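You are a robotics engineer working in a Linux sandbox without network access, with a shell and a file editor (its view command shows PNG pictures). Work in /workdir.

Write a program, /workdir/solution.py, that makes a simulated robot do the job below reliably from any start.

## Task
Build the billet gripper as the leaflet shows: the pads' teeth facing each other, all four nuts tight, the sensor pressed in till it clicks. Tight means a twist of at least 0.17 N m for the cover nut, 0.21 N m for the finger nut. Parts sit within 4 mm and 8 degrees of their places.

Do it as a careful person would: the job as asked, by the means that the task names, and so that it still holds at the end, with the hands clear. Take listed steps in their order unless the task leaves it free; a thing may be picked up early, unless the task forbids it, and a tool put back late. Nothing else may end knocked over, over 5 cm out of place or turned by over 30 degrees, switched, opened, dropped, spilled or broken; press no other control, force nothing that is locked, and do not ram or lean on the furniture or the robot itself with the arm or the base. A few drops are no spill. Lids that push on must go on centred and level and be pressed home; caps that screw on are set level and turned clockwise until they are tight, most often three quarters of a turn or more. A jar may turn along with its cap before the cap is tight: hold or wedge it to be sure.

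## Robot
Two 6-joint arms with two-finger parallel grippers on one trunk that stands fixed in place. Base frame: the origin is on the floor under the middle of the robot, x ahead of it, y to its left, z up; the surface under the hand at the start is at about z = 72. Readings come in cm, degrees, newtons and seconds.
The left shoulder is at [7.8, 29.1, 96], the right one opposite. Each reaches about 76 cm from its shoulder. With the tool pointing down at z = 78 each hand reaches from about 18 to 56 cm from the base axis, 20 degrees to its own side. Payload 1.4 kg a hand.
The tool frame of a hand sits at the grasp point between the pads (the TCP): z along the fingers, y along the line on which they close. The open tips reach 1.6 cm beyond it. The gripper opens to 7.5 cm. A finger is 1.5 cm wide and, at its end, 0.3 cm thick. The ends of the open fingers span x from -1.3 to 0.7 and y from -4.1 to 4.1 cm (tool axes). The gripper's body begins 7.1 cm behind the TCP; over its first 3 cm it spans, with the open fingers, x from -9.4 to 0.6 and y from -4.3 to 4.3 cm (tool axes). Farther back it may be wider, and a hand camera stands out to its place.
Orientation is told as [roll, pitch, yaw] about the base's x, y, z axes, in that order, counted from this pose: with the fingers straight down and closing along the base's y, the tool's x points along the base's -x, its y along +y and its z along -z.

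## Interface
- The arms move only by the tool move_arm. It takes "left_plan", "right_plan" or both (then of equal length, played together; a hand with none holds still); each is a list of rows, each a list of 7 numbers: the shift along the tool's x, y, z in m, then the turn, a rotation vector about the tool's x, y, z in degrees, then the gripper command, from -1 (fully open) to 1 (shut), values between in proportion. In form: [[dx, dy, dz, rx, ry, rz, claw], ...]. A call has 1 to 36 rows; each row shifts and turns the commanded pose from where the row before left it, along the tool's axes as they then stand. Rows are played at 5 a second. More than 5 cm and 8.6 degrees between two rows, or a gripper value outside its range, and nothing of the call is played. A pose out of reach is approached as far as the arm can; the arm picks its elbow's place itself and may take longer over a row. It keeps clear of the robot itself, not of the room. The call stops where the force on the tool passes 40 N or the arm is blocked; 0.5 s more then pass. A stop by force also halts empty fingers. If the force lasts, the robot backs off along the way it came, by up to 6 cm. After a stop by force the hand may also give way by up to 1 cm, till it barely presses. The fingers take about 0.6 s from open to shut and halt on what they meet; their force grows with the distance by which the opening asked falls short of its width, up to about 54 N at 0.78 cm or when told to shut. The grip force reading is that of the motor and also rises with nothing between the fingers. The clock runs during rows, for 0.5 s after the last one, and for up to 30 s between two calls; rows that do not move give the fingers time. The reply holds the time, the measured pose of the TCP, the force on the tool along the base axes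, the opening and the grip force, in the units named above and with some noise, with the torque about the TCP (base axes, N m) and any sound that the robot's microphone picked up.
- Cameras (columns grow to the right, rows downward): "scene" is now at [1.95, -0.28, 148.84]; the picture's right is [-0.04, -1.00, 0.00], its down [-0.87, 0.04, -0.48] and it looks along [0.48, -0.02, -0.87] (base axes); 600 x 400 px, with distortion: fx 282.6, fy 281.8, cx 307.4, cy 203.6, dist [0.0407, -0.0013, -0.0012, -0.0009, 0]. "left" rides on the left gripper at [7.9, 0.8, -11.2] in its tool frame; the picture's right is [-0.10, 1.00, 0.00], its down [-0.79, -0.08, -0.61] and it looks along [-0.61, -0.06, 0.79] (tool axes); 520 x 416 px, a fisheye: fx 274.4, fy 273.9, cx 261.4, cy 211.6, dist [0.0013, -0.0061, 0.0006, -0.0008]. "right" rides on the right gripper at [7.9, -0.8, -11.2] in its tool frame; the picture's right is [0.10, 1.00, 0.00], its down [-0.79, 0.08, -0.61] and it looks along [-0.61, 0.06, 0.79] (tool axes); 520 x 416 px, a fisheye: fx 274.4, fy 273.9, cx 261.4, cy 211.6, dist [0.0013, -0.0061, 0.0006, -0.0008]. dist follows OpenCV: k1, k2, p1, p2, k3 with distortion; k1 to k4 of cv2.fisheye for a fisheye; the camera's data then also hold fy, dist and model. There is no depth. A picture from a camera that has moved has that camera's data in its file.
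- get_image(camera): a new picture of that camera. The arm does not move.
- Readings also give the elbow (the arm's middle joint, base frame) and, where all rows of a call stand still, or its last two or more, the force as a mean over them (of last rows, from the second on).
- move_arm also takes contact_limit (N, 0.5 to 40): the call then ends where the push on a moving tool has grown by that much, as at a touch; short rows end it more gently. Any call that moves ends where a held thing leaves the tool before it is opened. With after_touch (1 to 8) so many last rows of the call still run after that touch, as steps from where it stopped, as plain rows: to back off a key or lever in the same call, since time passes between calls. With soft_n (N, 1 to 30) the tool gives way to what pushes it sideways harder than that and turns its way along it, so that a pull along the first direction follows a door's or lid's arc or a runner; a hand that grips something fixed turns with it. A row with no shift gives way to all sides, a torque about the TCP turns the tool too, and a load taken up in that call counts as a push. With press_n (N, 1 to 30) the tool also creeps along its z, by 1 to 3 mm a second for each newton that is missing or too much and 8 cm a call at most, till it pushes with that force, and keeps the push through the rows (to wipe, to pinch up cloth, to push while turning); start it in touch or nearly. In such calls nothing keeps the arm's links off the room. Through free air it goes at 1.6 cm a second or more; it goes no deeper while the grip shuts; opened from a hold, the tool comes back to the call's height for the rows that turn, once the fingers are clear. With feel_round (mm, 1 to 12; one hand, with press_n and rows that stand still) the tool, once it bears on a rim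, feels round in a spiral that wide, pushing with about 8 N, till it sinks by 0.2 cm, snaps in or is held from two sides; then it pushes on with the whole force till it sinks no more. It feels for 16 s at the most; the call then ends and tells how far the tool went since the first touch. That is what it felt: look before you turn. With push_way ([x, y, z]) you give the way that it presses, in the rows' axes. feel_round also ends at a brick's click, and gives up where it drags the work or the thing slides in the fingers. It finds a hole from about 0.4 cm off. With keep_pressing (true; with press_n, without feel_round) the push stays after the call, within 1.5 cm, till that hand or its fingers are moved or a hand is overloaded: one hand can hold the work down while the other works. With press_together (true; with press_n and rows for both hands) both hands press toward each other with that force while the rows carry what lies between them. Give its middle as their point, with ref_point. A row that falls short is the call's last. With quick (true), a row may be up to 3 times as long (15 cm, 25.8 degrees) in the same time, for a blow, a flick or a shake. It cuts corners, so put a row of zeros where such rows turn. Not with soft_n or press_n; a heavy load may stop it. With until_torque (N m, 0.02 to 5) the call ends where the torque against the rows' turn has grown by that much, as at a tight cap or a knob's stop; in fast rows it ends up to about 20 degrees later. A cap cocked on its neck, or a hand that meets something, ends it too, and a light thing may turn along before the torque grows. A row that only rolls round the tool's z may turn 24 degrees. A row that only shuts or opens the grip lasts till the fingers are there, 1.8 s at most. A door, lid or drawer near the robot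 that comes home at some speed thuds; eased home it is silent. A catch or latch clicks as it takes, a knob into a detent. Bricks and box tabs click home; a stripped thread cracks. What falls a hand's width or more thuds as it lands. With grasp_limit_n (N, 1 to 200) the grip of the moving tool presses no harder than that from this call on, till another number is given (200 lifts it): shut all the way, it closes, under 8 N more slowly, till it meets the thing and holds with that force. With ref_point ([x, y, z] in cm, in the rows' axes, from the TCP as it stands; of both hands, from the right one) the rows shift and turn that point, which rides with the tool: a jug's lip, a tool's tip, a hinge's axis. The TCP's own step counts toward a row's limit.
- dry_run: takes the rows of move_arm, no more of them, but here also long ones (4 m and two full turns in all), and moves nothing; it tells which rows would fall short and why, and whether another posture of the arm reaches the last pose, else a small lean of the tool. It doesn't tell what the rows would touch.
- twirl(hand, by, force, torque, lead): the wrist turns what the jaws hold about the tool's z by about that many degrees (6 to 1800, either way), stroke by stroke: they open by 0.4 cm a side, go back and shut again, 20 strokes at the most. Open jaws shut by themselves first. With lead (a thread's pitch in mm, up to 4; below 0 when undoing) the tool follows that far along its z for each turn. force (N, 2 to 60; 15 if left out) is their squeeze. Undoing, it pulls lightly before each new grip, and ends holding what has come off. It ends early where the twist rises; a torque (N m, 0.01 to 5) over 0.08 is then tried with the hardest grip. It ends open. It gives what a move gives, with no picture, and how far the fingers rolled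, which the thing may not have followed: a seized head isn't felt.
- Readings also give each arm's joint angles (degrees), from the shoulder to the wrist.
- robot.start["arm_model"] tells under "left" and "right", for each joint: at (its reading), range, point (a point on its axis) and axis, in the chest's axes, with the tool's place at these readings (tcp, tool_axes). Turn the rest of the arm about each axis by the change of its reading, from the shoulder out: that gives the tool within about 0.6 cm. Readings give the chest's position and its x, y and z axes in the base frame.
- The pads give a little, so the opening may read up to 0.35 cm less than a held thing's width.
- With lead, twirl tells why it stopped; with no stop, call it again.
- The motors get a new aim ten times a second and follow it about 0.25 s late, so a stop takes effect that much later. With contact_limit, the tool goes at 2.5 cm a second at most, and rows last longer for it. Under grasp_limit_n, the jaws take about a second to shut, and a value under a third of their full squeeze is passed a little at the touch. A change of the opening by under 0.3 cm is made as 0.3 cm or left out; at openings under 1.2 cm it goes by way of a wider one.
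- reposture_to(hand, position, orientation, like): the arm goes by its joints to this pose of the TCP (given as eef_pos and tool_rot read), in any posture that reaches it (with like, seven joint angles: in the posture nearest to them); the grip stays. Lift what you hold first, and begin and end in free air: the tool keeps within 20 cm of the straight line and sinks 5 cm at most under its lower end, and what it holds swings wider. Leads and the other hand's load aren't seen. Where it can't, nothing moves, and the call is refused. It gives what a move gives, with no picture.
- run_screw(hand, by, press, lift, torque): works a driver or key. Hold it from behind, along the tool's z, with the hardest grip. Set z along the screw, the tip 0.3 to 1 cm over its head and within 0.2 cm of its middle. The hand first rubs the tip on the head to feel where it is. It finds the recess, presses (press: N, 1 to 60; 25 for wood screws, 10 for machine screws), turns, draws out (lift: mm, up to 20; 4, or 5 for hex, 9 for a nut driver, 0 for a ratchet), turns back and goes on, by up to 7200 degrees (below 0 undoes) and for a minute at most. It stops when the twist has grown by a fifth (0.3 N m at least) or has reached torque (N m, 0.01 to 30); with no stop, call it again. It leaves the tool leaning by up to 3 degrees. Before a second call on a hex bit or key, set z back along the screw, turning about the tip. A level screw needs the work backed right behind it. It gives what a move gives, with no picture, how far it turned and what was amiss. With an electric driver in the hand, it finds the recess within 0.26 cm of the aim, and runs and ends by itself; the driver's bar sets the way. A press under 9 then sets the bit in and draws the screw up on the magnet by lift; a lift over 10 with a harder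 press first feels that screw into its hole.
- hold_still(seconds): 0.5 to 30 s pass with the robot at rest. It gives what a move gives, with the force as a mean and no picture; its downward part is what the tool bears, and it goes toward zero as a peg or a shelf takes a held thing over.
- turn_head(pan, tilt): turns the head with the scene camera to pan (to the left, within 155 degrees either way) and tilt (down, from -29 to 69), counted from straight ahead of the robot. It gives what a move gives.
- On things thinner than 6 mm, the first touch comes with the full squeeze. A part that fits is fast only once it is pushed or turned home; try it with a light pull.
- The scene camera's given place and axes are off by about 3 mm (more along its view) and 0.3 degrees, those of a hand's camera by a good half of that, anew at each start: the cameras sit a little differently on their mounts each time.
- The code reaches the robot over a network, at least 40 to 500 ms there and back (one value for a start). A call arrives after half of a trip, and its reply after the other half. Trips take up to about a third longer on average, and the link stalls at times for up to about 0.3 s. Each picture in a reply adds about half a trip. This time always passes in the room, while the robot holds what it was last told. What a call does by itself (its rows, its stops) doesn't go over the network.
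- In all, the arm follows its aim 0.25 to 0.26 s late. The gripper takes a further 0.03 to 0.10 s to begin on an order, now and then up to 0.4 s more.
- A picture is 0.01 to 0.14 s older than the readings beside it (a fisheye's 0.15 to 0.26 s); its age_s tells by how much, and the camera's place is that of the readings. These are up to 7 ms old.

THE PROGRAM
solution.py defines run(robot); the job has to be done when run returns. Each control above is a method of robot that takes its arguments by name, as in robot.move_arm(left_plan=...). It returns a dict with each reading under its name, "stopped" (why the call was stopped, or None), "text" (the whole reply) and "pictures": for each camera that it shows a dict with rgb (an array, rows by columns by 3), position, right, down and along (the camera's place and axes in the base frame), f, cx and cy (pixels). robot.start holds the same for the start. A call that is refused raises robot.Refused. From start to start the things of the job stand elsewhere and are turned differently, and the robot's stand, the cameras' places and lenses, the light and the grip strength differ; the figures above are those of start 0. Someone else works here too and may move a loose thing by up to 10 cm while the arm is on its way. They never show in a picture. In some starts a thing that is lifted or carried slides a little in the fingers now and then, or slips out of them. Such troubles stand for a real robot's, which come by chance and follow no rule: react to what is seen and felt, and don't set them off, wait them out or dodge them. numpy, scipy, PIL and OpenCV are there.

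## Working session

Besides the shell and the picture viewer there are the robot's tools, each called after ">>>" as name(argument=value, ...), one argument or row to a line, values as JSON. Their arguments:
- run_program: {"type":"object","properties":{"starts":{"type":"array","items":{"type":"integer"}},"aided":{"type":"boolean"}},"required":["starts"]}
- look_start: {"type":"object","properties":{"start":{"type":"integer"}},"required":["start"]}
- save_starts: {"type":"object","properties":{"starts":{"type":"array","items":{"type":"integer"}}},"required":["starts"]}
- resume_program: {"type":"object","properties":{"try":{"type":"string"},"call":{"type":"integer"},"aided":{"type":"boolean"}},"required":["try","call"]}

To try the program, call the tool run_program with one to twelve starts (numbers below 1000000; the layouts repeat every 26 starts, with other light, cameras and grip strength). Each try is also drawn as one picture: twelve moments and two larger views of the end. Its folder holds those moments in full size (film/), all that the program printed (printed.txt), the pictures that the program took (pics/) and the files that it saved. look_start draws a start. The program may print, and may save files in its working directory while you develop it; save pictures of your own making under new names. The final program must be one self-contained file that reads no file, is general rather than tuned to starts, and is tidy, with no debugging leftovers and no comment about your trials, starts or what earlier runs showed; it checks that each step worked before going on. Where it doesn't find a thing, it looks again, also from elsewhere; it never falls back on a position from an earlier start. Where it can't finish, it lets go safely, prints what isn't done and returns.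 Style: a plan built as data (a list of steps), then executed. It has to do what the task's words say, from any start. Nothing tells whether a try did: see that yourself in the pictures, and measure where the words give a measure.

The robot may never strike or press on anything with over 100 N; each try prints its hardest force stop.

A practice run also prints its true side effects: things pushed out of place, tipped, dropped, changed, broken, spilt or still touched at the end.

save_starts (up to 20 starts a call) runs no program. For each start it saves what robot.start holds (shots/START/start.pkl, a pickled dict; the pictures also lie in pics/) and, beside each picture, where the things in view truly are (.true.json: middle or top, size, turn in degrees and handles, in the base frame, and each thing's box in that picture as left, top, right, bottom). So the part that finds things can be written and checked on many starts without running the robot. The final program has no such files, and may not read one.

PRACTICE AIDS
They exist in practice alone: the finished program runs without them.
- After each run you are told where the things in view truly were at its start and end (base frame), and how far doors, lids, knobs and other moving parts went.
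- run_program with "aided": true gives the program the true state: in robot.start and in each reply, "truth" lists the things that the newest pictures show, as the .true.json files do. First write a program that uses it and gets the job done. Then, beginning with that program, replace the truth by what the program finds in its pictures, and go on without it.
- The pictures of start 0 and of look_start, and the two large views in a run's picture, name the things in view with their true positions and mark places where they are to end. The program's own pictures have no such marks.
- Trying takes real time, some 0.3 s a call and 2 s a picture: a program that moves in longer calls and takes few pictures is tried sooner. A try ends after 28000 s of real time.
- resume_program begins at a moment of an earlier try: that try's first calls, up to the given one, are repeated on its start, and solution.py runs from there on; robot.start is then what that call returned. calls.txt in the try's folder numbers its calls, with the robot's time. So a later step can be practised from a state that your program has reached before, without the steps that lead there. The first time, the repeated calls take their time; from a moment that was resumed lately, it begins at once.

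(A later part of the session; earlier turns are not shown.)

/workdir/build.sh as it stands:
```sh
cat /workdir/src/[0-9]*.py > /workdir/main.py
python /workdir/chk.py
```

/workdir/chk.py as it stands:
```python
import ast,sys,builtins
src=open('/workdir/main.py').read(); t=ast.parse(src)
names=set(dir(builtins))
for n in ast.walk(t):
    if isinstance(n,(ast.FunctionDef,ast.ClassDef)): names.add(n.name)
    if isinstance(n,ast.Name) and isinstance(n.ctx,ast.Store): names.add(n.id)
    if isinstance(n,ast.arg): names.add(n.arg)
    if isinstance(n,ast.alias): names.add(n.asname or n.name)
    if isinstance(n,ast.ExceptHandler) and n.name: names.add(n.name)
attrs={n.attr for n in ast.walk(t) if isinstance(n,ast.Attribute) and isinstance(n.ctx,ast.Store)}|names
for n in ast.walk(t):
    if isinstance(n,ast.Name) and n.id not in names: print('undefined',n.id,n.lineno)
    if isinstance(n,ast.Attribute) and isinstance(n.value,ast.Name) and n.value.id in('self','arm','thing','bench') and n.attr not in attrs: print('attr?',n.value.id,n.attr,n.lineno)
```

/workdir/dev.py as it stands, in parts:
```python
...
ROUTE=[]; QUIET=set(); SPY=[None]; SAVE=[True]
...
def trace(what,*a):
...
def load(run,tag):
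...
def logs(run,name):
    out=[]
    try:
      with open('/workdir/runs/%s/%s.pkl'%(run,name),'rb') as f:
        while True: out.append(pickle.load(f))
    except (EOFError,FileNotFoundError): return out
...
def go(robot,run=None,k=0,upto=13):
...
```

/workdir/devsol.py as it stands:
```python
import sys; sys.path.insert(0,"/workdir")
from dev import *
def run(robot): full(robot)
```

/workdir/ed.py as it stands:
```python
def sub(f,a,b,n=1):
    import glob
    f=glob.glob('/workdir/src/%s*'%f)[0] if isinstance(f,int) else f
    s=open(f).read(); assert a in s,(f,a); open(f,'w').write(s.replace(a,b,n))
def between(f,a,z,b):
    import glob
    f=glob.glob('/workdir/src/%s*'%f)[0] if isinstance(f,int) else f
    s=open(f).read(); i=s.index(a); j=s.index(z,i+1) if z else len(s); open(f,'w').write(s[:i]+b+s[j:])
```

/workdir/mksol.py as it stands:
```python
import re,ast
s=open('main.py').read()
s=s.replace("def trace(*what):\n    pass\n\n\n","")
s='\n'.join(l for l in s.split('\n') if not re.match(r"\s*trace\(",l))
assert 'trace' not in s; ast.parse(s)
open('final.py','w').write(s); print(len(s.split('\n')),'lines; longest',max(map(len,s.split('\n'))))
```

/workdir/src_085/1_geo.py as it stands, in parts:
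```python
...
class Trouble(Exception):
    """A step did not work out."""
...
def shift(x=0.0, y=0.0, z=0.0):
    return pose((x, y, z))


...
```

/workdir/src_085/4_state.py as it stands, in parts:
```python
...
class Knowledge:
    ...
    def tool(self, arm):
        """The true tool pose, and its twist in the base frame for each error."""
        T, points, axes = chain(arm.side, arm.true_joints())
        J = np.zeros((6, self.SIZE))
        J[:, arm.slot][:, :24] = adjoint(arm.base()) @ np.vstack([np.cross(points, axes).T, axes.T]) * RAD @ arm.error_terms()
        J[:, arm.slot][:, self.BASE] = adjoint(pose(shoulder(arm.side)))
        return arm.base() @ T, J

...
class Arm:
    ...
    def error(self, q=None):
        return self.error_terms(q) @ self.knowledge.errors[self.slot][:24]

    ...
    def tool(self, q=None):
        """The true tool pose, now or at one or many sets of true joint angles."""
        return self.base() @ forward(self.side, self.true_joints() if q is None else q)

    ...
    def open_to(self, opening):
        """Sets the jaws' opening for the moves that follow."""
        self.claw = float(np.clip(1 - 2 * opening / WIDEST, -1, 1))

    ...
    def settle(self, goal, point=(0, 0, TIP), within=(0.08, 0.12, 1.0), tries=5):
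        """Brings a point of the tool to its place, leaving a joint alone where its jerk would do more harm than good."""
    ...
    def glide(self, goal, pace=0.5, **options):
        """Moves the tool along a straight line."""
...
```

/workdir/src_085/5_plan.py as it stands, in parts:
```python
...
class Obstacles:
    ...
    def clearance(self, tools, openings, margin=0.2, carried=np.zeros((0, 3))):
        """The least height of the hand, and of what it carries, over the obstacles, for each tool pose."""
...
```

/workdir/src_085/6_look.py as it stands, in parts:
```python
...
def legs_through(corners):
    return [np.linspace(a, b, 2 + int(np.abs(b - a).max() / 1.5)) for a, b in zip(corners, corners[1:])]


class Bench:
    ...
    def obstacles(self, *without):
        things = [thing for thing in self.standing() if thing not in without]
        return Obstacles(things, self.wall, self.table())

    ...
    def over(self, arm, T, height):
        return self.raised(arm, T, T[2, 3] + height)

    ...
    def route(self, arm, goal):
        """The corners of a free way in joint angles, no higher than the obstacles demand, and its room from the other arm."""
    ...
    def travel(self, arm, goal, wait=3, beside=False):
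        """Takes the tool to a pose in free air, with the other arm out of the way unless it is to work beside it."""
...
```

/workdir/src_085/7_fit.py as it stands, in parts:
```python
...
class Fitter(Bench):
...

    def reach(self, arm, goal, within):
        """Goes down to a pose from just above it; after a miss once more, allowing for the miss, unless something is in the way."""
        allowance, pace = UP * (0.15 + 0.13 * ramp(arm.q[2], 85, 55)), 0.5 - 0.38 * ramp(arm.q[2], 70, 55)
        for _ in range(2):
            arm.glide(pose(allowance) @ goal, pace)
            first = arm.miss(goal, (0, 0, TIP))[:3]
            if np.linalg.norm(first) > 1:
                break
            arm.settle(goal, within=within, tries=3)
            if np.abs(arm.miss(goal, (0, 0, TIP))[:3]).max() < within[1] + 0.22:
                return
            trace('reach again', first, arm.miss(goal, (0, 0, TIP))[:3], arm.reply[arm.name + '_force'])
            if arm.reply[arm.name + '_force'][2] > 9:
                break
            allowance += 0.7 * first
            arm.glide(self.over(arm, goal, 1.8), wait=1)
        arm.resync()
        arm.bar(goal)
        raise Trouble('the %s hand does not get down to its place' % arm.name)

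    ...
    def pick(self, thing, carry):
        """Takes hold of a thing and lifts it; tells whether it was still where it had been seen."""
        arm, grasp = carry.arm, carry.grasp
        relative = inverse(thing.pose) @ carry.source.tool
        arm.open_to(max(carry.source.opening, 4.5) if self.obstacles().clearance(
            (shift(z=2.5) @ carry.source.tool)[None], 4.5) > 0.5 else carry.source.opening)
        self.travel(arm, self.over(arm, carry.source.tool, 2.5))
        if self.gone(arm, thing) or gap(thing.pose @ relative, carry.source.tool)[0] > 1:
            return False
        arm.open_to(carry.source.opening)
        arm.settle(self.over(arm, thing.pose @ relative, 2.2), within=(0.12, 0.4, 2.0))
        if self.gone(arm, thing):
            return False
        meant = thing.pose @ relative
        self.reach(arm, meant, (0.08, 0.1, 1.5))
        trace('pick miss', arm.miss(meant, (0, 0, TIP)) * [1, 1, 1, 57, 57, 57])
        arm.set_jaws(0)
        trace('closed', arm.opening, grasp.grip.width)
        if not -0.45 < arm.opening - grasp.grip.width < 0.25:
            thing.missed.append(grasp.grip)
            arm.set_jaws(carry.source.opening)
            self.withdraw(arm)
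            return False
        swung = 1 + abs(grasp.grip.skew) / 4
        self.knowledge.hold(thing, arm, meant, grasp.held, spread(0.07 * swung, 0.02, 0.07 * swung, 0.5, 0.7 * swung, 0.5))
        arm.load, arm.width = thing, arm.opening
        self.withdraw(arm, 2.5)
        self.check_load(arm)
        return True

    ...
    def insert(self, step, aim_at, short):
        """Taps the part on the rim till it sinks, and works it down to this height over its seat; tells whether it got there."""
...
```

```bash
cd /workdir && cat > t60.py <<'EOF'
from dev import *
r='086_start155'
b=load(r,'t1064'); a=b.arms[0]
f=[p for p in logs(r,'follow') if 1061<=p['c']<=1064]
print([(p['c'],p['by'],p['a'].round(0),p['b'].round(0)) for p in f])
p=[p for p in logs(r,'play') if p['c']==1064][0]
goal=a.tool(f[0]['b']+a.error(f[0]['b']))
a.q=p['q0']; a.command=p['c0']; a.opening=7.5; b.arms[1].q=b.arms[1].q
ROUTE.clear()
c,_=b.route(a,goal)
for x in ROUTE: print(np.round(np.array(x,float),2))
print(np.array(c).round(0)); ob=b.obstacles()
T=a.tool(np.vstack(legs_through(c)))
for t in T[::2]: print(t[:3,3].round(1), 'c7.5 %.2f %.2f'%(ob.clearance(t[None],7.5,.2)[0],ob.clearance(t[None],7.5,1.2)[0]),'c4.6 %.2f %.2f'%(ob.clearance(t[None],4.6,.2)[0],ob.clearance(t[None],4.6,1.2)[0]))
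print(a.claw)
EOF
python t60.py
```

```text
[(1064, 'travel/pick', array([ 30.,  22., 124., -21.,  79.,  -4.]), array([ 30.,  37., 127., -38.,  79.,  -4.]))]
[  3.78   0.   -23.47  -6.56  -0.2    0.86]
[  1.71   0.   -22.62  -6.56  -0.2   -1.15]
[ -0.33  -0.   -20.76  -6.56  -0.2   -3.16]
[[ 29.  44.  83.  43.  73. -59.]
 [ 29.  41.  79.  51.  73. -59.]
 [ 31.  23. 124. -15.  81.  -7.]
 [ 31.  38. 126. -33.  81.  -7.]]
[46.4  7.  80.2] c7.5 6.66 6.66 c4.6 6.66 5.10
[46.5  7.  81.8] c7.5 8.25 8.25 c4.6 8.25 6.69
[46.4  7.  83.4] c7.5 9.85 9.85 c4.6 9.86 8.29
[46.4  7.  84.2] c7.5 10.66 10.66 c4.6 10.66 9.10
[46.5  6.9 84. ] c7.5 10.43 10.04 c4.6 10.06 8.09
[46.7  6.8 83.8] c7.5 10.19 9.03 c4.6 9.08 7.93
[46.8  6.7 83.7] c7.5 9.97 8.88 c4.6 8.94 7.74
[46.9  6.6 83.5] c7.5 9.78 8.49 c4.6 8.64 7.28
[46.9  6.5 83.4] c7.5 9.61 8.20 c4.6 7.61 7.06
[47.   6.4 83.3] c7.5 8.58 7.88 c4.6 7.55 6.09
[47.1  6.2 83.2] c7.5 8.53 7.28 c4.6 7.51 5.35
[47.1  6.1 83.1] c7.5 8.51 6.21 c4.6 7.51 4.98
[47.1  6.  83.1] c7.5 8.52 5.84 c4.6 7.52 3.97
[47.1  5.9 83. ] c7.5 8.55 4.82 c4.6 7.07 3.63
[47.1  5.8 83. ] c7.5 8.02 4.51 c4.6 7.12 2.65
[47.1  5.7 83. ] c7.5 8.11 3.21 c4.6 6.48 2.31
[47.1  5.7 83. ] c7.5 7.14 2.56 c4.6 6.22 1.70
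[47.   5.6 83.1] c7.5 6.91 1.98 c4.6 5.97 1.64
[47.   5.5 83.1] c7.5 6.70 1.77 c4.6 6.12 1.71
[46.9  5.4 83.2] c7.5 6.88 1.72 c4.6 5.92 1.85
[46.8  5.3 83.3] c7.5 6.73 1.69 c4.6 6.11 1.81
[46.7  5.3 83.4] c7.5 6.17 1.90 c4.6 6.32 1.81
[46.6  5.2 83.6] c7.5 6.09 1.46 c4.6 6.56 2.22
[46.4  5.1 83.8] c7.5 4.63 1.74 c4.6 7.54 1.78
[46.3  5.1 84. ] c7.5 3.90 2.05 c4.6 9.32 2.07
[46.1  5.1 84.2] c7.5 3.54 2.39 c4.6 10.96 2.15
[46.2  5.  83.5] c7.5 2.84 1.70 c4.6 10.26 1.46
[46.3  4.9 82.1] c7.5 1.21 0.07 c4.6 1.46 -0.17
[46.4  4.9 80.7] c7.5 -0.17 -1.56 c4.6 0.07 -1.56
[46.4  4.9 79.4] c7.5 -1.55 -2.93 c4.6 -1.31 -2.93
[46.3  5.  78. ] c7.5 -2.92 -4.06 c4.6 -2.68 -4.30
[46.2  5.  76.6] c7.5 -4.03 -5.18 c4.6 3.39 -5.42
-0.22666666666666657
```

```bash
cd /workdir && grep -n "^def site_costs" -A34 src/5_plan*.py; grep -n "def over" -A14 src/6_look*.py;  grep -n "def raised" -A14 src/6_look*.py
```

```text
98:def site_costs(kind, sites, arm, options, obstacles, lift, seating=False):
99-    """For each pose of the thing and each grasp: the cost, the best equivalent pose's turn, and the jaws' opening."""
100-    loose = len(sites) == 1 and not seating
101-    spins = range(0, 360, 5) if kind.spins == ROUND and loose else kind.spins
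102-    spins = turn('z', np.array(spins if abs(sites[0][2, 2]) > 0.9 else [0]))
103-    tools = np.array(sites)[:, None, None] @ spins @ np.array([grasp.tool for grasp in options])[:, None]
104-    cost, todo = np.full(tools.shape[:3], np.inf), level(tools)
105-    cost[todo] = posture_cost(arm, tools[todo], lift, 4.0 if seating else 2.0, 1.5 * loose)
106-    if len(sites) > 1:
107-        cost[(cost > 4) | (cost > cost.min(2, keepdims=True))] = np.inf
108-    spans = np.broadcast_to(np.array([grasp.span for grasp in options])[:, None], cost.shape)
109-    openings, todo = np.zeros(cost.shape), np.isfinite(cost)
110-    todo[todo] = obstacles.clearance(shift(z=lift) @ tools[todo], spans[todo] + 1.6) > 0.1
111-    cost[~todo] = np.inf
112-    for slack, margin, extra in ((1.6, 0.6, 0), (1.6, 0.2, 0.4), (0.9, 0.2, 1.2), (0.45, 0, 2.0))[:3 + seating]:
113-        free = todo.copy()
114-        free[todo] = obstacles.clearance(tools[todo], spans[todo] + slack, margin) > 0.05
115-        cost[free] += extra
116-        openings[free] = spans[free] + slack
117-        todo &= ~free
118-    cost[todo] = np.inf
119-    best = cost.argmin(2)[..., None]
120-    return (np.take_along_axis(cost, best, 2)[..., 0] + [grasp.grip.cost / 2 for grasp in options],
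121-            spins[best[..., 0]], np.take_along_axis(openings, best, 2)[..., 0])
122-
123-
124-def plan_carry(thing, seat, rise, relays, arms, obstacles, favourite=None, aside=False):
125-    """The first carry of the cheapest way to the seat, straight or by setting the thing down in between.
126-    The relays are the poses in which it could be set down, in one list for each of its rests."""
127-    kind, source = thing.kind, thing.pose
128-    options = grasps(kind, kind.way_up(source))
129-    after = [grasp._replace(tool=grasp.held, span=grasp.grip.width) for grasp in options]
130-    starts = [site_costs(kind, [source], arm, options, obstacles, 2.5) for arm in arms]
131-    seated = [grasp._replace(tool=shift(z=grasp.grip.short or 0) @ grasp.tool) for grasp in after]
132-    ends = [site_costs(kind, [seat], arm, seated, obstacles, rise + 0.3, True) for arm in arms]
265:    def over(self, arm, T, height):
266-        return self.raised(arm, T, T[2, 3] + height)
267-
268-    def apart(self, arm, q):
269-        """The least room between the two arms, with this one at q."""
270-        a, b = arm.balls(q), self.other(arm).balls()
271-        return (np.linalg.norm(a[:, None, :3] - b[:, :3], axis=2) - a[:, None, 3] - b[:, 3]).min()
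272-
273-    def route(self, arm, goal):
274-        """The corners of a free way in joint angles, no higher than the obstacles demand, and its room from the other arm."""
275-        obstacles, start = self.obstacles(), arm.tool()
276-        carried = arm.carried()
277-        top, home = max(start[2, 3], goal[2, 3]), aim(shoulder(arm.side) + (28, 0, 4), 0, 10)
278-        ways = [(top + rise, nearer, []) for rise in (0, 2, 4, 7, 10, 14, 18, 23) for nearer in (0, 4)[:1 + (rise > 3)]]
279-        routes = ([self.raised(arm, start, height, nearer), *via, self.raised(arm, goal, height, nearer)]
258:    def raised(self, arm, T, height, nearer=0.0):
259-        """The pose lifted to a height, and moved towards or from the shoulder as far as the reach demands."""
260-        inward = shoulder(arm.side)[:2] - T[:2, 3]
261-        options = np.array([shift(*((nearer + back) * inward / np.linalg.norm(inward)), max(height - T[2, 3], 0)) @ T
262-                            for back in sorted(np.arange(-12, 20, 0.5), key=abs)])
263-        return next(iter(options[arm.room_at(options) > 1.5]), T)
264-
265-    def over(self, arm, T, height):
266-        return self.raised(arm, T, T[2, 3] + height)
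267-
268-    def apart(self, arm, q):
269-        """The least room between the two arms, with this one at q."""
270-        a, b = arm.balls(q), self.other(arm).balls()
271-        return (np.linalg.norm(a[:, None, :3] - b[:, :3], axis=2) - a[:, None, 3] - b[:, 3]).min()
272-
```

```bash
cd /workdir && cat > e1.py <<'EOF'
from ed import *
sub(7,"""        arm.open_to(max(carry.source.opening, 4.5) if self.obstacles().clearance(
            (shift(z=2.5) @ carry.source.tool)[None], 4.5) > 0.5 else carry.source.opening)
        self.travel(arm, self.over(arm, carry.source.tool, 2.5))
""","""        wide = self.obstacles().clearance((shift(z=2.5) @ carry.source.tool)[None], 4.5) > 0.5
        self.approach(arm, thing, carry.source.tool, max(carry.source.opening, 4.5 if wide else 0))
""")
sub(7,"""    def reach(self, arm, goal, within):
""","""    def approach(self, arm, thing, goal, opening):
        \"\"\"Takes the jaws to a little over a pose at a thing; past close neighbours they go down slowly, well aimed.\"\"\"
        above = np.array([self.over(arm, goal, height) for height in np.arange(2.5, 12)])
        first = np.argmax(self.obstacles(thing).clearance(above, opening, 0.8) > 0)
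        arm.open_to(opening)
        self.travel(arm, above[first])
        if first:
            trace('narrow', first)
            arm.settle(above[first], within=(0.15, 0.4, 1.5))
            why = arm.glide(above[0], pace=0.25, wait=2)
            if why:
                raise Trouble('the %s hand was stopped: %s' % (arm.name, why))

    def reach(self, arm, goal, within):
""")
EOF
python e1.py && sh build.sh && cat > solution.py <<'EOF'
import sys; sys.path.insert(0,"/workdir")
from dev import *
def run(robot): go(robot,'086_start155',10,11)
EOF
```

```text
(no output)
```

>>> resume_program(
  try="086_start155",
  call=1055,
  aided=true,
)

```text
start 155: the program ran to its end; ended at 2224 s after 49 calls; force stops 0; side effects: none; picture: runs/087_start155/film.png
truly, at the start (base frame, cm): wedge piston middle [38.6, 6.0, 75.4], turned 137.0 degrees; cover plate middle [67.2, -5.5, 72.5], turned 70.0 degrees; jaw slider middle [35.0, -32.0, 74.8], turned 30.0 degrees; gripper finger middle [63.1, 15.3, 72.8], turned 105.0 degrees; toothed pad middle [46.8, 4.3, 72.8], turned -132.0 degrees; jaw slider middle [56.0, -19.0, 74.8], turned -13.0 degrees; gripper finger middle [49.9, 18.0, 72.8], turned 114.0 degrees; toothed pad middle [18.0, -34.0, 72.8], turned 92.0 degrees; cover nut middle [17.4, -23.4, 72.7], turned 163.0 degrees; finger nut middle [43.4, -27.4, 72.7], turned 13.0 degrees; cover nut middle [30.0, -8.4, 72.7], turned 72.0 degrees; finger nut middle [35.7, -5.1, 72.7], turned 39.0 degrees; jaw sensor middle [24.9, -12.1, 72.8], turned 150.0 degrees; leaflet middle [68.7, -29.6, 85.3], turned -135.0 degrees
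truly, at the end (base frame, cm): wedge piston middle [49.4, -8.3, 78.2], turned 122.0 degrees; cover plate middle [49.4, -8.3, 79.1], turned 45.0 degrees; jaw slider middle [46.5, -11.2, 79.4], turned 44.0 degrees; gripper finger middle [43.8, -8.3, 80.5], turned -138.0 degrees; toothed pad middle [46.5, -0.4, 80.9], turned -137.0 degrees; gripper finger middle [49.3, -2.8, 80.4], turned -136.0 degrees; toothed pad middle [18.0, -34.0, 72.8], turned 92.0 degrees; cover nut middle [43.3, -14.4, 80.3], turned -140.0 degrees; finger nut middle [52.0, -5.6, 81.9], turned 48.0 degrees; cover nut middle [55.4, -2.2, 80.3], turned 43.0 degrees; finger nut middle [46.5, -11.2, 81.9], turned 83.0 degrees; jaw sensor middle [24.9, -12.1, 72.8], turned 150.0 degrees; leaflet middle [68.7, -29.6, 85.3], turned -135.0 degrees
#1057 support True [-0.   -0.07 -0.05] [0.12 0.11 0.1 ]
#1061 carry pad left 2.83 final Grip(point=(0, 0, 1.0), across=90, width=3.0, cost=0, skew=0, short=0, endwise=False) 50.01 50.09
#1062 narrow 6
#1073 pick miss [-0.   -0.02  0.08  0.36 -0.03  0.28]
#1074 closed 2.94 3.0
#1076 hold 0.55 [57.31 58.11]
#1077 hover [-0.34  0.55  1.77  0.92  1.09  0.5 ]
#1078 watch [True] [-0.22  0.58  1.66  0.46  0.4   0.69]
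   #1079 dry_run: ['every row is in reach']
   #1080 dry_run: ['every row is in reach']
   #1081 dry_run: ['every row is in reach']
   #1082 dry_run: ['every row is in reach']
   #1083 dry_run: ['every row is in reach']
   #1084 dry_run: ['every row is in reach']
   #1085 dry_run: ['every row is in reach']
   #1086 dry_run: ['every row is in reach']
#1089 watch [True, True] [-0.15  0.46  1.7   0.52  0.1   0.61]
#1089 hold 0.54 [58.3  59.15]
   #1090 dry_run: ['every row is in reach']
#1093 watch [True, True] [-0.24  0.34  1.26  0.77  0.88  0.24]
#1096 poise [0.09 0.09]
#1099 tap [0. 0.] [-0.03  0.01 -0.05] [ 0.09 -0.08 -0.05] [-0.09  0.06  0.45  0.48  0.78 -0.05]
#1100 down [-0.04 -0.01 -0.03  0.06  0.14 -0.08]
#1104 pad off -0.01
== saved 11 at call 1104 time 2223.3 real 752
   TRUE toothed pad [46.5, -0.4, 80.9] -137.0 1
   TRUE toothed pad [18.0, -34.0, 72.8] 92.0 0
```

```bash
cd /workdir && python mksol.py && cp devsol.py solution.py
```

```text
2643 lines; longest 146
```

>>> run_program(
  starts=[165,166,167,168,169,170,171,172,173,174,175,176],
  aided=true,
)

```text
start 165: the program ran to its end; ended at 2525 s after 1157 calls; force stops 0; side effects: none; picture: runs/088_start165/film.png
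truly, at the start (base frame, cm): wedge piston middle [46.3, 12.5, 75.4], turned -45.0 degrees; cover plate middle [50.4, 42.4, 72.5], turned 39.0 degrees; jaw slider middle [67.0, 10.4, 74.8], turned -88.0 degrees; gripper finger middle [65.9, 37.6, 72.8], turned 170.0 degrees; toothed pad middle [40.6, -12.5, 72.8], turned 139.0 degrees; jaw slider middle [67.2, -2.3, 74.8], turned -53.0 degrees; gripper finger middle [43.9, 22.7, 72.8], turned 33.0 degrees; toothed pad middle [36.6, -0.6, 72.8], turned -25.0 degrees; cover nut middle [37.4, -26.8, 72.7], turned -143.0 degrees; finger nut middle [45.6, -3.6, 72.7], turned 130.0 degrees; cover nut middle [40.5, 9.0, 72.7], turned -101.0 degrees; finger nut middle [58.4, -22.6, 72.7], turned 84.0 degrees; jaw sensor middle [50.6, -20.2, 72.8], turned 29.0 degrees
truly, at the end (base frame, cm): wedge piston middle [55.9, 3.9, 78.2], turned -51.0 degrees; cover plate middle [55.9, 4.0, 79.1], turned -90.0 degrees; jaw slider middle [55.8, -0.1, 79.4], turned -90.0 degrees; gripper finger middle [51.8, -0.1, 80.4], turned -90.0 degrees; toothed pad middle [48.1, 0.3, 80.9], turned 89.0 degrees; jaw slider middle [55.8, 7.9, 79.4], turned -90.0 degrees; gripper finger middle [51.8, 8.0, 80.4], turned -91.0 degrees; toothed pad middle [48.2, 7.6, 80.9], turned -92.0 degrees; cover nut middle [55.8, -4.6, 80.3], turned -123.0 degrees; finger nut middle [55.7, 7.9, 81.9], turned 125.0 degrees; cover nut middle [55.8, 12.6, 80.3], turned -84.0 degrees; finger nut middle [55.7, -0.1, 81.9], turned 103.0 degrees; jaw sensor middle [51.7, -4.2, 78.8], turned 108.0 degrees; short billet middle [44.8, -52.5, 73.6], turned -87.0 degrees; short billet middle [44.8, -61.0, 73.6], turned -94.0 degrees; short billet middle [57.8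, -52.5, 73.6], turned 88.0 degrees

OFF: left finger nut [-0.2 -0.1  0.1]; right finger nut [-0.2 -0.1  0.1] | cpu 129 real 1276 MB 397

start 166: the program ran to its end; ended at 2224 s after 971 calls; force stops 0; side effects: none; picture: runs/088_start166/film.png
truly, at the start (base frame, cm): wedge piston middle [60.6, -38.4, 75.4], turned 41.0 degrees; cover plate middle [74.1, -22.0, 72.5], turned -20.0 degrees; jaw slider middle [42.2, -60.9, 74.8], turned 66.0 degrees; gripper finger middle [57.6, -6.9, 72.8], turned 87.0 degrees; toothed pad middle [15.9, -49.2, 72.8], turned 105.0 degrees; jaw slider middle [29.4, -50.7, 74.8], turned -46.0 degrees; gripper finger middle [53.7, -20.4, 72.8], turned -122.0 degrees; toothed pad middle [55.4, -50.1, 72.8], turned -52.0 degrees; cover nut middle [37.9, -55.0, 72.7], turned -150.0 degrees; finger nut middle [33.4, -22.6, 72.7], turned 18.0 degrees; cover nut middle [30.8, -34.7, 72.7], turned 82.0 degrees; finger nut middle [6.9, -62.4, 72.7], turned 44.0 degrees; jaw sensor middle [50.5, -54.6, 72.8], turned 53.0 degrees; short billet middle [-1.9, -72.3, 73.6], turned -132.0 degrees; short billet middle [7.3, -81.5, 73.6], turned 43.0 degrees; short billet middle [-7.9, -78.3, 73.6], turned -139.0 degrees
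truly, at the end (base frame, cm): wedge piston middle [45.9, -40.2, 78.2], turned 36.0 degrees; cover plate middle [45.9, -40.2, 79.1], turned 45.0 degrees; jaw slider middle [48.7, -37.3, 79.4], turned 45.0 degrees; gripper finger middle [40.2, -40.2, 80.4], turned -136.0 degrees; toothed pad middle [38.0, -37.2, 80.9], turned 43.0 degrees; gripper finger middle [45.9, -34.5, 80.4], turned -135.0 degrees; toothed pad middle [43.0, -32.2, 80.9], turned -137.0 degrees; cover nut middle [51.9, -34.1, 80.3], turned -75.0 degrees; finger nut middle [48.6, -37.3, 81.9], turned 44.0 degrees; cover nut middle [39.7, -46.2, 80.3], turned 132.0 degrees; finger nut middle [42.9, -43.0, 81.9], turned 175.0 degrees; jaw sensor middle [37.1, -43.1, 78.8], turned 85.0 degrees; short billet middle [-1.9, -72.3, 73.6], turned -132.0 degrees; short billet middle [7.3, -81.5, 73.6], turned 43.0 degrees

OFF: right slider [5.6 5.7 0.1] | cpu 131 real 1195 MB 396

start 167: the program ran to its end; ended at 2516 s after 1108 calls; force stops 0; side effects: none; picture: runs/088_start167/film.png
truly, at the start (base frame, cm): wedge piston middle [36.9, -14.4, 75.4], turned -85.0 degrees; cover plate middle [64.2, 20.9, 72.5], turned 34.0 degrees; jaw slider middle [40.1, -21.3, 74.8], turned -37.0 degrees; gripper finger middle [44.1, 32.6, 72.8], turned 129.0 degrees; toothed pad middle [33.0, -1.4, 72.8], turned 18.0 degrees; jaw slider middle [49.7, -29.7, 74.8], turned 136.0 degrees; gripper finger middle [45.9, 18.1, 72.8], turned 129.0 degrees; toothed pad middle [41.6, -48.2, 72.8], turned -134.0 degrees; cover nut middle [40.3, 1.5, 72.7], turned 42.0 degrees; finger nut middle [40.7, -31.1, 72.7], turned -177.0 degrees; cover nut middle [33.9, -26.7, 72.7], turned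 84.0 degrees; finger nut middle [58.9, -46.9, 72.7], turned -23.0 degrees; jaw sensor middle [32.6, -35.2, 72.8], turned 156.0 degrees
truly, at the end (base frame, cm): wedge piston middle [50.8, -6.0, 78.2], turned -77.0 degrees; cover plate middle [50.9, -6.0, 79.1], turned -90.0 degrees; jaw slider middle [50.8, -2.1, 79.4], turned -90.0 degrees; gripper finger middle [46.8, -2.0, 80.4], turned -91.0 degrees; toothed pad middle [43.1, -9.5, 80.9], turned 89.0 degrees; gripper finger middle [46.8, -9.9, 80.4], turned -91.0 degrees; toothed pad middle [43.1, -2.3, 80.9], turned -92.0 degrees; cover nut middle [50.8, 2.6, 80.3], turned 57.0 degrees; finger nut middle [50.7, -2.1, 81.9], turned -135.0 degrees; cover nut middle [50.8, -14.6, 80.3], turned 127.0 degrees; finger nut middle [50.7, -10.0, 81.9], turned 39.0 degrees; jaw sensor middle [46.7, -14.2, 78.8], turned 106.0 degrees; short billet middle [39.8, -62.5, 73.6], turned -87.0 degrees; short billet middle [39.8, -71.0, 73.6], turned -94.0 degrees; short billet middle [52.8, -62.5, 73.6], turned 88.0 degrees; short billet middle [52.8, -71.0, 73.6], turned -92.0 degrees

OFF: left finger nut [-0.2 -0.1  0.1]; right finger nut [-0.2 -0.   0.1] | cpu 120 real 1224 MB 237

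start 168: the program ran to its end; ended at 2303 s after 1143 calls; force stops 0; side effects: none; picture: runs/088_start168/film.png
truly, at the start (base frame, cm): wedge piston middle [28.1, 20.4, 75.4], turned -90.0 degrees; cover plate middle [58.9, 36.3, 72.5], turned -118.0 degrees; jaw slider middle [30.2, -3.4, 74.8], turned 121.0 degrees; gripper finger middle [30.6, 35.5, 72.8], turned -143.0 degrees; toothed pad middle [34.9, 4.6, 72.8], turned -30.0 degrees; jaw slider middle [40.6, -33.2, 74.8], turned 178.0 degrees; gripper finger middle [42.4, 33.5, 72.8], turned 96.0 degrees; toothed pad middle [34.4, -16.1, 72.8], turned 20.0 degrees; cover nut middle [62.7, -1.3, 72.7], turned 81.0 degrees; finger nut middle [37.8, 13.8, 72.7], turned 166.0 degrees; cover nut middle [52.3, -16.7, 72.7], turned -122.0 degrees; finger nut middle [58.9, -11.1, 72.7], turned 164.0 degrees; jaw sensor middle [73.4, -26.0, 72.8], turned 46.0 degrees; short billet middle [39.8, -47.5, 73.6], turned -87.0 degrees; short billet middle [39.8, -56.0, 73.6], turned -94.0 degrees; short billet middle [52.8, -47.5, 73.6], turned 88.0 degrees
truly, at the end (base frame, cm): wedge piston middle [50.9, 9.0, 78.2], turned -65.0 degrees; cover plate middle [50.9, 9.0, 79.1], turned 90.0 degrees; jaw slider middle [50.8, 12.9, 79.4], turned -90.0 degrees; gripper finger middle [46.8, 5.0, 80.4], turned -92.0 degrees; toothed pad middle [43.1, 12.6, 80.9], turned -93.0 degrees; jaw slider middle [50.8, 4.9, 79.4], turned -90.0 degrees; gripper finger middle [46.8, 13.0, 80.4], turned -91.0 degrees; toothed pad middle [43.2, 5.5, 80.9], turned 87.0 degrees; cover nut middle [50.8, 0.4, 80.3], turned 76.0 degrees; finger nut middle [50.7, 12.9, 81.9], turned 177.0 degrees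; cover nut middle [50.8, 17.6, 80.3], turned -101.0 degrees; finger nut middle [50.7, 4.9, 81.9], turned 169.0 degrees; jaw sensor middle [46.7, 0.8, 78.8], turned -177.0 degrees; short billet middle [39.8, -56.0, 73.6], turned -94.0 degrees; short billet middle [39.8, -47.5, 73.6], turned -87.0 degrees; short billet middle [52.8, -56.0, 73.6], turned -92.0 degrees
Trouble: the left hand was stopped on its way: stopped in row 16 (left hand): the held thing left the tool; th
OFF: left finger nut [-0.2 -0.1  0.1]; right finger nut [-0.2 -0.1  0.1] | cpu 157 real 1255 MB 382

start 169: the program ran to its end; ended at 2264 s after 1211 calls; force stops 0; side effects: none; picture: runs/088_start169/film.png
truly, at the start (base frame, cm): wedge piston middle [43.7, 28.4, 75.4], turned -3.0 degrees; cover plate middle [48.7, 50.3, 72.5], turned -65.0 degrees; jaw slider middle [57.4, -14.0, 74.8], turned 21.0 degrees; gripper finger middle [35.1, 12.5, 72.8], turned 73.0 degrees; toothed pad middle [34.7, -11.3, 72.8], turned -45.0 degrees; jaw slider middle [62.1, -26.2, 74.8], turned 46.0 degrees; gripper finger middle [36.7, 35.2, 72.8], turned 164.0 degrees; toothed pad middle [40.3, -18.6, 72.8], turned -34.0 degrees; cover nut middle [38.1, -29.4, 72.7], turned 89.0 degrees; finger nut middle [38.4, -4.3, 72.7], turned -40.0 degrees; cover nut middle [28.0, -20.2, 72.7], turned -166.0 degrees; finger nut middle [29.5, -25.8, 72.7], turned 69.0 degrees; jaw sensor middle [45.7, -4.3, 72.8], turned 3.0 degrees
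truly, at the end (base frame, cm): wedge piston middle [50.8, 14.0, 78.2], turned -17.0 degrees; cover plate middle [50.8, 14.1, 79.1], turned 90.0 degrees; jaw slider middle [50.8, 10.1, 79.4], turned 91.0 degrees; gripper finger middle [46.8, 10.0, 80.4], turned -89.0 degrees; toothed pad middle [43.0, 17.5, 80.9], turned -92.0 degrees; jaw slider middle [50.8, 18.0, 79.4], turned 91.0 degrees; gripper finger middle [46.8, 17.9, 80.4], turned -89.0 degrees; toothed pad middle [43.2, 10.4, 80.9], turned 88.0 degrees; cover nut middle [50.8, 5.4, 80.3], turned 107.0 degrees; finger nut middle [50.7, 18.0, 81.9], turned 28.0 degrees; cover nut middle [50.8, 22.6, 80.3], turned -93.0 degrees; finger nut middle [50.7, 10.1, 81.9], turned 118.0 degrees; jaw sensor middle [46.7, 5.8, 78.8], turned 104.0 degrees; short billet middle [39.8, -51.0, 73.6], turned -94.0 degrees; short billet middle [39.8, -42.5, 73.6], turned -87.0 degrees; short billet middle [52.8, -51.0, 73.6], turned -92.0 degrees

OFF: left pad [-0.1 -0.2  0. ] | cpu 127 real 1210 MB 387

start 170: the program ran to its end; ended at 2780 s after 1192 calls; force stops 0; side effects: none; picture: runs/088_start170/film.png
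truly, at the start (base frame, cm): wedge piston middle [35.3, 29.8, 75.4], turned 116.0 degrees; cover plate middle [55.4, 40.1, 72.5], turned 73.0 degrees; jaw slider middle [37.4, -0.2, 74.8], turned 6.0 degrees; gripper finger middle [39.3, 52.6, 72.8], turned 109.0 degrees; toothed pad middle [39.4, -27.0, 72.8], turned -115.0 degrees; jaw slider middle [54.2, -10.5, 74.8], turned -53.0 degrees; gripper finger middle [63.6, 21.3, 72.8], turned 32.0 degrees; toothed pad middle [29.5, 13.8, 72.8], turned 60.0 degrees; cover nut middle [36.9, 16.9, 72.7], turned -40.0 degrees; finger nut middle [40.1, -11.9, 72.7], turned -132.0 degrees; cover nut middle [64.0, -16.3, 72.7], turned 154.0 degrees; finger nut middle [62.8, -2.7, 72.7], turned 98.0 degrees; jaw sensor middle [40.5, 7.8, 72.8], turned -55.0 degrees; short billet middle [39.8, -42.5, 73.6], turned -87.0 degrees; short billet middle [39.8, -51.0, 73.6], turned -94.0 degrees; short billet middle [52.8, -42.5, 73.6], turned 88.0 degrees
truly, at the end (base frame, cm): wedge piston middle [50.8, 14.0, 78.2], turned 97.0 degrees; cover plate middle [50.8, 14.0, 79.1], turned -90.0 degrees; jaw slider middle [50.8, 10.0, 79.4], turned 89.0 degrees; gripper finger middle [46.8, 17.9, 80.4], turned -90.0 degrees; toothed pad middle [43.1, 17.5, 80.9], turned -91.0 degrees; jaw slider middle [50.8, 18.0, 79.4], turned -89.0 degrees; gripper finger middle [46.8, 10.1, 80.4], turned -91.0 degrees; toothed pad middle [43.1, 10.6, 80.9], turned 89.0 degrees; cover nut middle [50.8, 22.6, 80.3], turned 18.0 degrees; finger nut middle [50.7, 18.0, 81.9], turned -70.0 degrees; cover nut middle [50.8, 5.4, 80.3], turned 171.0 degrees; finger nut middle [50.7, 10.0, 81.9], turned 96.0 degrees; jaw sensor middle [46.7,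 5.8, 78.8], turned 105.0 degrees; short billet middle [39.8, -51.0, 73.6], turned -94.0 degrees; short billet middle [39.8, -42.5, 73.6], turned -87.0 degrees; short billet middle [52.8, -51.0, 73.6], turned -92.0 degrees
Trouble: the left hand was stopped on its way: stopped in row 18 (left hand): the held thing left the tool; th
Trouble: the left hand was stopped on its way: stopped in row 5 (left hand): the held thing left the tool; the
OFF:  | cpu 192 real 1408 MB 398

start 171: the program ran to its end; ended at 2285 s after 1186 calls; force stops 0; side effects: none; picture: runs/088_start171/film.png
truly, at the start (base frame, cm): wedge piston middle [31.2, 31.7, 75.4], turned -16.0 degrees; cover plate middle [35.9, 50.2, 72.5], turned 168.0 degrees; jaw slider middle [74.9, -5.6, 74.8], turned -64.0 degrees; gripper finger middle [33.2, 12.2, 72.8], turned -52.0 degrees; toothed pad middle [54.1, 31.7, 72.8], turned 121.0 degrees; jaw slider middle [56.6, -4.8, 74.8], turned 82.0 degrees; gripper finger middle [52.7, 45.3, 72.8], turned -179.0 degrees; toothed pad middle [33.6, -7.7, 72.8], turned 27.0 degrees; cover nut middle [47.0, -13.7, 72.7], turned -18.0 degrees; finger nut middle [58.4, 8.2, 72.7], turned 38.0 degrees; cover nut middle [63.1, 14.0, 72.7], turned 20.0 degrees; finger nut middle [30.1, -24.1, 72.7], turned 115.0 degrees; jaw sensor middle [48.9, -4.4, 72.8], turned -100.0 degrees; short billet middle [39.8, -42.5, 73.6], turned -87.0 degrees; short billet middle [39.8, -51.0, 73.6], turned -94.0 degrees; short billet middle [52.8, -42.5, 73.6], turned 88.0 degrees
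truly, at the end (base frame, cm): wedge piston middle [50.7, 14.0, 78.2], turned -10.0 degrees; cover plate middle [50.8, 14.1, 79.1], turned 90.0 degrees; gripper finger middle [46.8, 17.9, 80.4], turned -90.0 degrees; toothed pad middle [43.1, 17.4, 80.9], turned -92.0 degrees; jaw slider middle [50.8, 17.9, 79.4], turned 91.0 degrees; gripper finger middle [46.8, 10.2, 80.4], turned -93.0 degrees; toothed pad middle [43.2, 10.8, 80.9], turned 84.0 degrees; cover nut middle [50.8, 22.6, 80.3], turned 20.0 degrees; finger nut middle [50.7, 17.9, 81.9], turned 57.0 degrees; cover nut middle [50.8, 5.4, 80.3], turned 39.0 degrees; finger nut middle [50.7, 9.9, 81.9], turned 160.0 degrees; jaw sensor middle [46.7, 5.8, 78.8], turned 101.0 degrees; short billet middle [39.8, -51.0, 73.6], turned -94.0 degrees; short billet middle [39.8, -42.5, 73.6], turned -87.0 degrees; short billet middle [52.8, -51.0, 73.6], turned -92.0 degrees; short billet middle [52.8, -42.5, 73.6], turned 88.0 degrees
Trouble: the right hand does not get down to its place.
OFF: right slider [0.  7.8 0.1]; left finger nut [-0.1 -0.2  0.1]; right finger nut [-0.1 -0.2  0.1]; left pad [-0.  -0.3  0. ]; right pad [0.1 0.3 0. ] | cpu 154 real 1262 MB 394

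start 172: the program ran to its end; ended at 2022 s after 1070 calls; force stops 0; side effects: none; picture: runs/088_start172/film.png
truly, at the start (base frame, cm): wedge piston middle [52.3, -17.1, 75.4], turned 143.0 degrees; cover plate middle [75.2, -12.7, 72.5], turned 9.0 degrees; jaw slider middle [17.2, -57.7, 74.8], turned 42.0 degrees; gripper finger middle [64.2, 3.9, 72.8], turned -145.0 degrees; toothed pad middle [41.9, -58.7, 72.8], turned -71.0 degrees; jaw slider middle [59.6, -42.5, 74.8], turned -138.0 degrees; gripper finger middle [59.5, -5.9, 72.8], turned -125.0 degrees; toothed pad middle [21.5, -40.6, 72.8], turned 89.0 degrees; cover nut middle [31.4, -35.3, 72.7], turned -50.0 degrees; finger nut middle [48.3, -53.4, 72.7], turned 92.0 degrees; cover nut middle [41.5, -48.2, 72.7], turned 95.0 degrees; finger nut middle [31.0, -60.8, 72.7], turned 155.0 degrees; jaw sensor middle [34.4, -41.6, 72.8], turned -115.0 degrees; short billet middle [5.2, -65.3, 73.6], turned -132.0 degrees; short billet middle [14.4, -74.5, 73.6], turned 43.0 degrees; short billet middle [-0.8, -71.3, 73.6], turned -139.0 degrees
truly, at the end (base frame, cm): wedge piston middle [52.9, -33.1, 78.2], turned 129.0 degrees; cover plate middle [52.9, -33.1, 79.1], turned 45.0 degrees; gripper finger middle [47.3, -33.1, 80.4], turned -136.0 degrees; toothed pad middle [50.0, -25.0, 80.9], turned -137.0 degrees; jaw slider middle [50.0, -35.9, 79.4], turned -136.0 degrees; gripper finger middle [52.9, -27.4, 80.4], turned -136.0 degrees; toothed pad middle [45.0, -30.1, 80.9], turned 44.0 degrees; cover nut middle [46.8, -39.2, 80.3], turned 10.0 degrees; finger nut middle [50.0, -35.9, 81.9], turned 163.0 degrees; cover nut middle [59.0, -27.0, 80.3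], turned 122.0 degrees; finger nut middle [55.6, -30.2, 81.9], turned -143.0 degrees; jaw sensor middle [44.2, -36.0, 78.8], turned 58.0 degrees; short billet middle [5.2, -65.3, 73.6], turned -132.0 degrees; short billet middle [14.4, -74.5, 73.6], turned 43.0 degrees; short billet middle [-0.8, -71.3, 73.6], turned -139.0 degrees; short billet middle [8.3, -80.5, 73.6], turned -137.0 degrees
Trouble: the right hand was stopped on its way: stopped in row 4 (right hand): the held thing left the tool; t
OFF: left slider [-5.7 -5.6  0.1] | cpu 146 real 1126 MB 396

start 173: the program ran to its end; ended at 2738 s after 1225 calls; force stops 0; side effects: none; picture: runs/088_start173/film.png
truly, at the start (base frame, cm): wedge piston middle [60.7, 2.0, 75.4], turned 76.0 degrees; cover plate middle [57.0, 32.7, 72.5], turned -70.0 degrees; jaw slider middle [48.7, -16.7, 74.8], turned -62.0 degrees; gripper finger middle [37.1, 42.2, 72.8], turned -161.0 degrees; toothed pad middle [32.8, -32.9, 72.8], turned -107.0 degrees; jaw slider middle [35.0, -18.1, 74.8], turned -121.0 degrees; gripper finger middle [39.3, 25.6, 72.8], turned -68.0 degrees; toothed pad middle [63.2, 16.8, 72.8], turned 13.0 degrees; cover nut middle [37.2, 12.5, 72.7], turned -8.0 degrees; finger nut middle [54.8, -14.4, 72.7], turned -39.0 degrees; cover nut middle [62.1, -3.2, 72.7], turned -41.0 degrees; finger nut middle [38.5, -28.7, 72.7], turned -77.0 degrees; jaw sensor middle [58.6, -8.3, 72.8], turned -76.0 degrees
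truly, at the end (base frame, cm): wedge piston middle [50.9, 8.9, 78.2], turned 76.0 degrees; cover plate middle [50.8, 9.1, 79.1], turned -90.0 degrees; jaw slider middle [50.8, 5.0, 79.4], turned -90.0 degrees; gripper finger middle [46.8, 5.1, 80.4], turned -92.0 degrees; toothed pad middle [43.2, 12.8, 80.9], turned -92.0 degrees; jaw slider middle [50.8, 13.1, 79.4], turned -91.0 degrees; gripper finger middle [46.8, 13.1, 80.4], turned -91.0 degrees; toothed pad middle [43.2, 5.6, 80.9], turned 88.0 degrees; cover nut middle [50.8, 17.6, 80.3], turned 57.0 degrees; finger nut middle [50.7, 13.1, 81.9], turned -28.0 degrees; cover nut middle [50.8, 0.4, 80.3], turned -111.0 degrees; finger nut middle [50.7, 5.0, 81.9], turned -37.0 degrees; jaw sensor middle [46.7, 0.8, 78.8], turned 105.0 degrees; short billet middle [39.8, -56.0, 73.6], turned -94.0 degrees; short billet middle [39.8, -47.5, 73.6], turned -87.0 degrees; short billet middle [52.8, -56.0, 73.6], turned -92.0 degrees
Trouble: the right hand was stopped on its way: stopped in row 6 (right hand): the held thing left the tool; t
Trouble: the right cover nut does not take the thread.
Trouble: the left hand does not get down to its place.
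OFF: piston [ 0.1 -0.2  0.1] | cpu 155 real 1365 MB 388

start 174: the program ran to its end; ended at 2587 s after 1418 calls; force stops 0; side effects: none; picture: runs/088_start174/film.png
truly, at the start (base frame, cm): wedge piston middle [46.8, 6.6, 75.4], turned -66.0 degrees; cover plate middle [53.6, 30.9, 72.5], turned 45.0 degrees; jaw slider middle [50.4, -28.5, 74.8], turned -124.0 degrees; gripper finger middle [42.2, -3.1, 72.8], turned -48.0 degrees; toothed pad middle [49.0, -19.0, 72.8], turned 64.0 degrees; jaw slider middle [39.7, -36.6, 74.8], turned 18.0 degrees; gripper finger middle [40.5, 13.6, 72.8], turned 172.0 degrees; toothed pad middle [63.3, -39.5, 72.8], turned 107.0 degrees; cover nut middle [48.0, -37.0, 72.7], turned 65.0 degrees; finger nut middle [53.6, -2.3, 72.7], turned 55.0 degrees; cover nut middle [70.2, -12.4, 72.7], turned -66.0 degrees; finger nut middle [38.8, -20.8, 72.7], turned -69.0 degrees; jaw sensor middle [45.0, -12.7, 72.8], turned 107.0 degrees
truly, at the end (base frame, cm): wedge piston middle [60.7, -1.0, 78.2], turned -66.0 degrees; cover plate middle [60.8, -1.1, 79.1], turned 90.0 degrees; jaw slider middle [60.8, 3.1, 79.4], turned -90.0 degrees; gripper finger middle [56.8, -5.0, 80.4], turned -91.0 degrees; toothed pad middle [53.2, -4.5, 80.9], turned 89.0 degrees; jaw slider middle [60.8, -5.0, 79.4], turned 89.0 degrees; gripper finger middle [56.9, 3.0, 80.4], turned -90.0 degrees; toothed pad middle [53.2, 2.6, 80.9], turned -92.0 degrees; cover nut middle [60.8, -9.6, 80.3], turned 82.0 degrees; finger nut middle [60.7, -5.0, 81.9], turned 68.0 degrees; cover nut middle [60.8, 7.6, 80.3], turned -55.0 degrees; finger nut middle [60.7, 3.1, 81.9], turned -40.0 degrees; jaw sensor middle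 [56.7, -9.2, 78.8], turned 102.0 degrees; short billet middle [49.8, -57.5, 73.6], turned -87.0 degrees; short billet middle [49.8, -66.0, 73.6], turned -94.0 degrees

OFF: left slider [0.  0.2 0.1]; left finger nut [-0.1  0.2  0.1] | cpu 123 real 1335 MB 394

start 175: the program ran to its end; ended at 2389 s after 1052 calls; force stops 0; side effects: none; picture: runs/088_start175/film.png
truly, at the start (base frame, cm): wedge piston middle [38.2, 29.9, 75.4], turned 68.0 degrees; cover plate middle [57.8, 30.2, 72.5], turned -52.0 degrees; jaw slider middle [53.0, -6.8, 74.8], turned -7.0 degrees; gripper finger middle [41.0, 53.9, 72.8], turned -120.0 degrees; toothed pad middle [33.9, -21.9, 72.8], turned 137.0 degrees; jaw slider middle [60.2, -20.1, 74.8], turned 65.0 degrees; gripper finger middle [50.3, 46.3, 72.8], turned 86.0 degrees; toothed pad middle [29.0, -4.3, 72.8], turned 105.0 degrees; cover nut middle [60.0, 5.4, 72.7], turned 104.0 degrees; finger nut middle [59.4, -4.4, 72.7], turned 9.0 degrees; cover nut middle [36.7, 21.3, 72.7], turned -114.0 degrees; finger nut middle [34.8, 2.2, 72.7], turned -136.0 degrees; jaw sensor middle [44.2, -6.2, 72.8], turned -45.0 degrees; short billet middle [39.8, -42.5, 73.6], turned -87.0 degrees; short billet middle [39.8, -51.0, 73.6], turned -94.0 degrees; short billet middle [52.8, -42.5, 73.6], turned 88.0 degrees
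truly, at the end (base frame, cm): wedge piston middle [50.9, 14.0, 78.2], turned 54.0 degrees; cover plate middle [50.9, 14.1, 79.1], turned -90.0 degrees; jaw slider middle [50.8, 10.2, 79.4], turned -90.0 degrees; gripper finger middle [46.8, 18.1, 80.4], turned -91.0 degrees; toothed pad middle [43.2, 17.7, 80.9], turned -91.0 degrees; jaw slider middle [50.8, 18.1, 79.4], turned -90.0 degrees; gripper finger middle [46.9, 10.1, 80.4], turned -90.0 degrees; toothed pad middle [43.2, 10.6, 80.9], turned 89.0 degrees; cover nut middle [50.8, 5.4, 80.3], turned 80.0 degrees; finger nut middle [50.7, 10.2, 81.9], turned 25.0 degrees; cover nut middle [50.8, 22.6, 80.3], turned -63.0 degrees; finger nut middle [50.7, 18.1, 81.9], turned -68.0 degrees; jaw sensor middle [46.7, 5.8, 78.8], turned 76.0 degrees; short billet middle [39.8, -51.0, 73.6], turned -94.0 degrees; short billet middle [39.8, -42.5, 73.6], turned -87.0 degrees; short billet middle [52.8, -51.0, 73.6], turned -92.0 degrees

OFF: left finger nut [-0.2  0.   0.1]; right finger nut [-0.2  0.1  0.1] | cpu 148 real 1252 MB 398

start 176: the program ran to its end; ended at 2151 s after 1117 calls; force stops 0; side effects: none; picture: runs/088_start176/film.png
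truly, at the start (base frame, cm): wedge piston middle [64.4, -6.5, 75.4], turned 73.0 degrees; cover plate middle [66.4, 32.6, 72.5], turned -27.0 degrees; jaw slider middle [35.5, -8.1, 74.8], turned -85.0 degrees; gripper finger middle [36.6, 13.8, 72.8], turned -32.0 degrees; toothed pad middle [51.2, -18.5, 72.8], turned -115.0 degrees; jaw slider middle [65.3, 3.0, 74.8], turned -109.0 degrees; gripper finger middle [62.2, 15.2, 72.8], turned 69.0 degrees; toothed pad middle [42.8, 0.8, 72.8], turned -94.0 degrees; cover nut middle [32.0, 0.4, 72.7], turned -159.0 degrees; finger nut middle [53.0, -27.6, 72.7], turned -178.0 degrees; cover nut middle [41.7, -26.7, 72.7], turned -38.0 degrees; finger nut middle [65.1, -13.3, 72.7], turned 154.0 degrees; jaw sensor middle [32.9, -19.3, 72.8], turned -117.0 degrees
truly, at the end (base frame, cm): wedge piston middle [50.8, 4.0, 78.2], turned 82.0 degrees; cover plate middle [50.7, 4.1, 79.1], turned -90.0 degrees; jaw slider middle [50.8, 7.8, 79.4], turned -91.0 degrees; gripper finger middle [46.8, 7.8, 80.4], turned -91.0 degrees; toothed pad middle [43.1, 0.6, 80.9], turned 89.0 degrees; gripper finger middle [46.8, 0.1, 80.4], turned -91.0 degrees; toothed pad middle [43.1, 7.5, 80.9], turned -91.0 degrees; cover nut middle [50.8, 12.6, 80.3], turned -103.0 degrees; finger nut middle [50.7, 7.8, 81.9], turned -156.0 degrees; cover nut middle [50.8, -4.6, 80.3], turned -6.0 degrees; finger nut middle [50.7, 0.1, 81.9], turned 161.0 degrees; jaw sensor middle [46.7, -4.2, 78.8], turned 99.0 degrees; short billet middle [39.8, -52.5, 73.6], turned -87.0 degrees; short billet middle [39.8, -61.0, 73.6], turned -94.0 degrees; short billet middle [52.8, -52.5, 73.6], turned 88.0 degrees; short billet middle [52.8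, -61.0, 73.6], turned -92.0 degrees

OFF: left slider [ 0.1 -0.3  0.1]; left finger [ 0.1 -0.3  0. ]; left finger nut [ 0.  -0.3  0.1] | cpu 135 real 1181 MB 384
```

```bash
cd /workdir && cp final_085.py solution.py && grep -c narrow runs/088_*/log.txt | tr '\n' ' '
```

```text
runs/088_start165/log.txt:0 runs/088_start166/log.txt:0 runs/088_start167/log.txt:0 runs/088_start168/log.txt:1 runs/088_start169/log.txt:0 runs/088_start170/log.txt:0 runs/088_start171/log.txt:0 runs/088_start172/log.txt:0 runs/088_start173/log.txt:0 runs/088_start174/log.txt:0 runs/088_start175/log.txt:0 runs/088_start176/log.txt:0 
```

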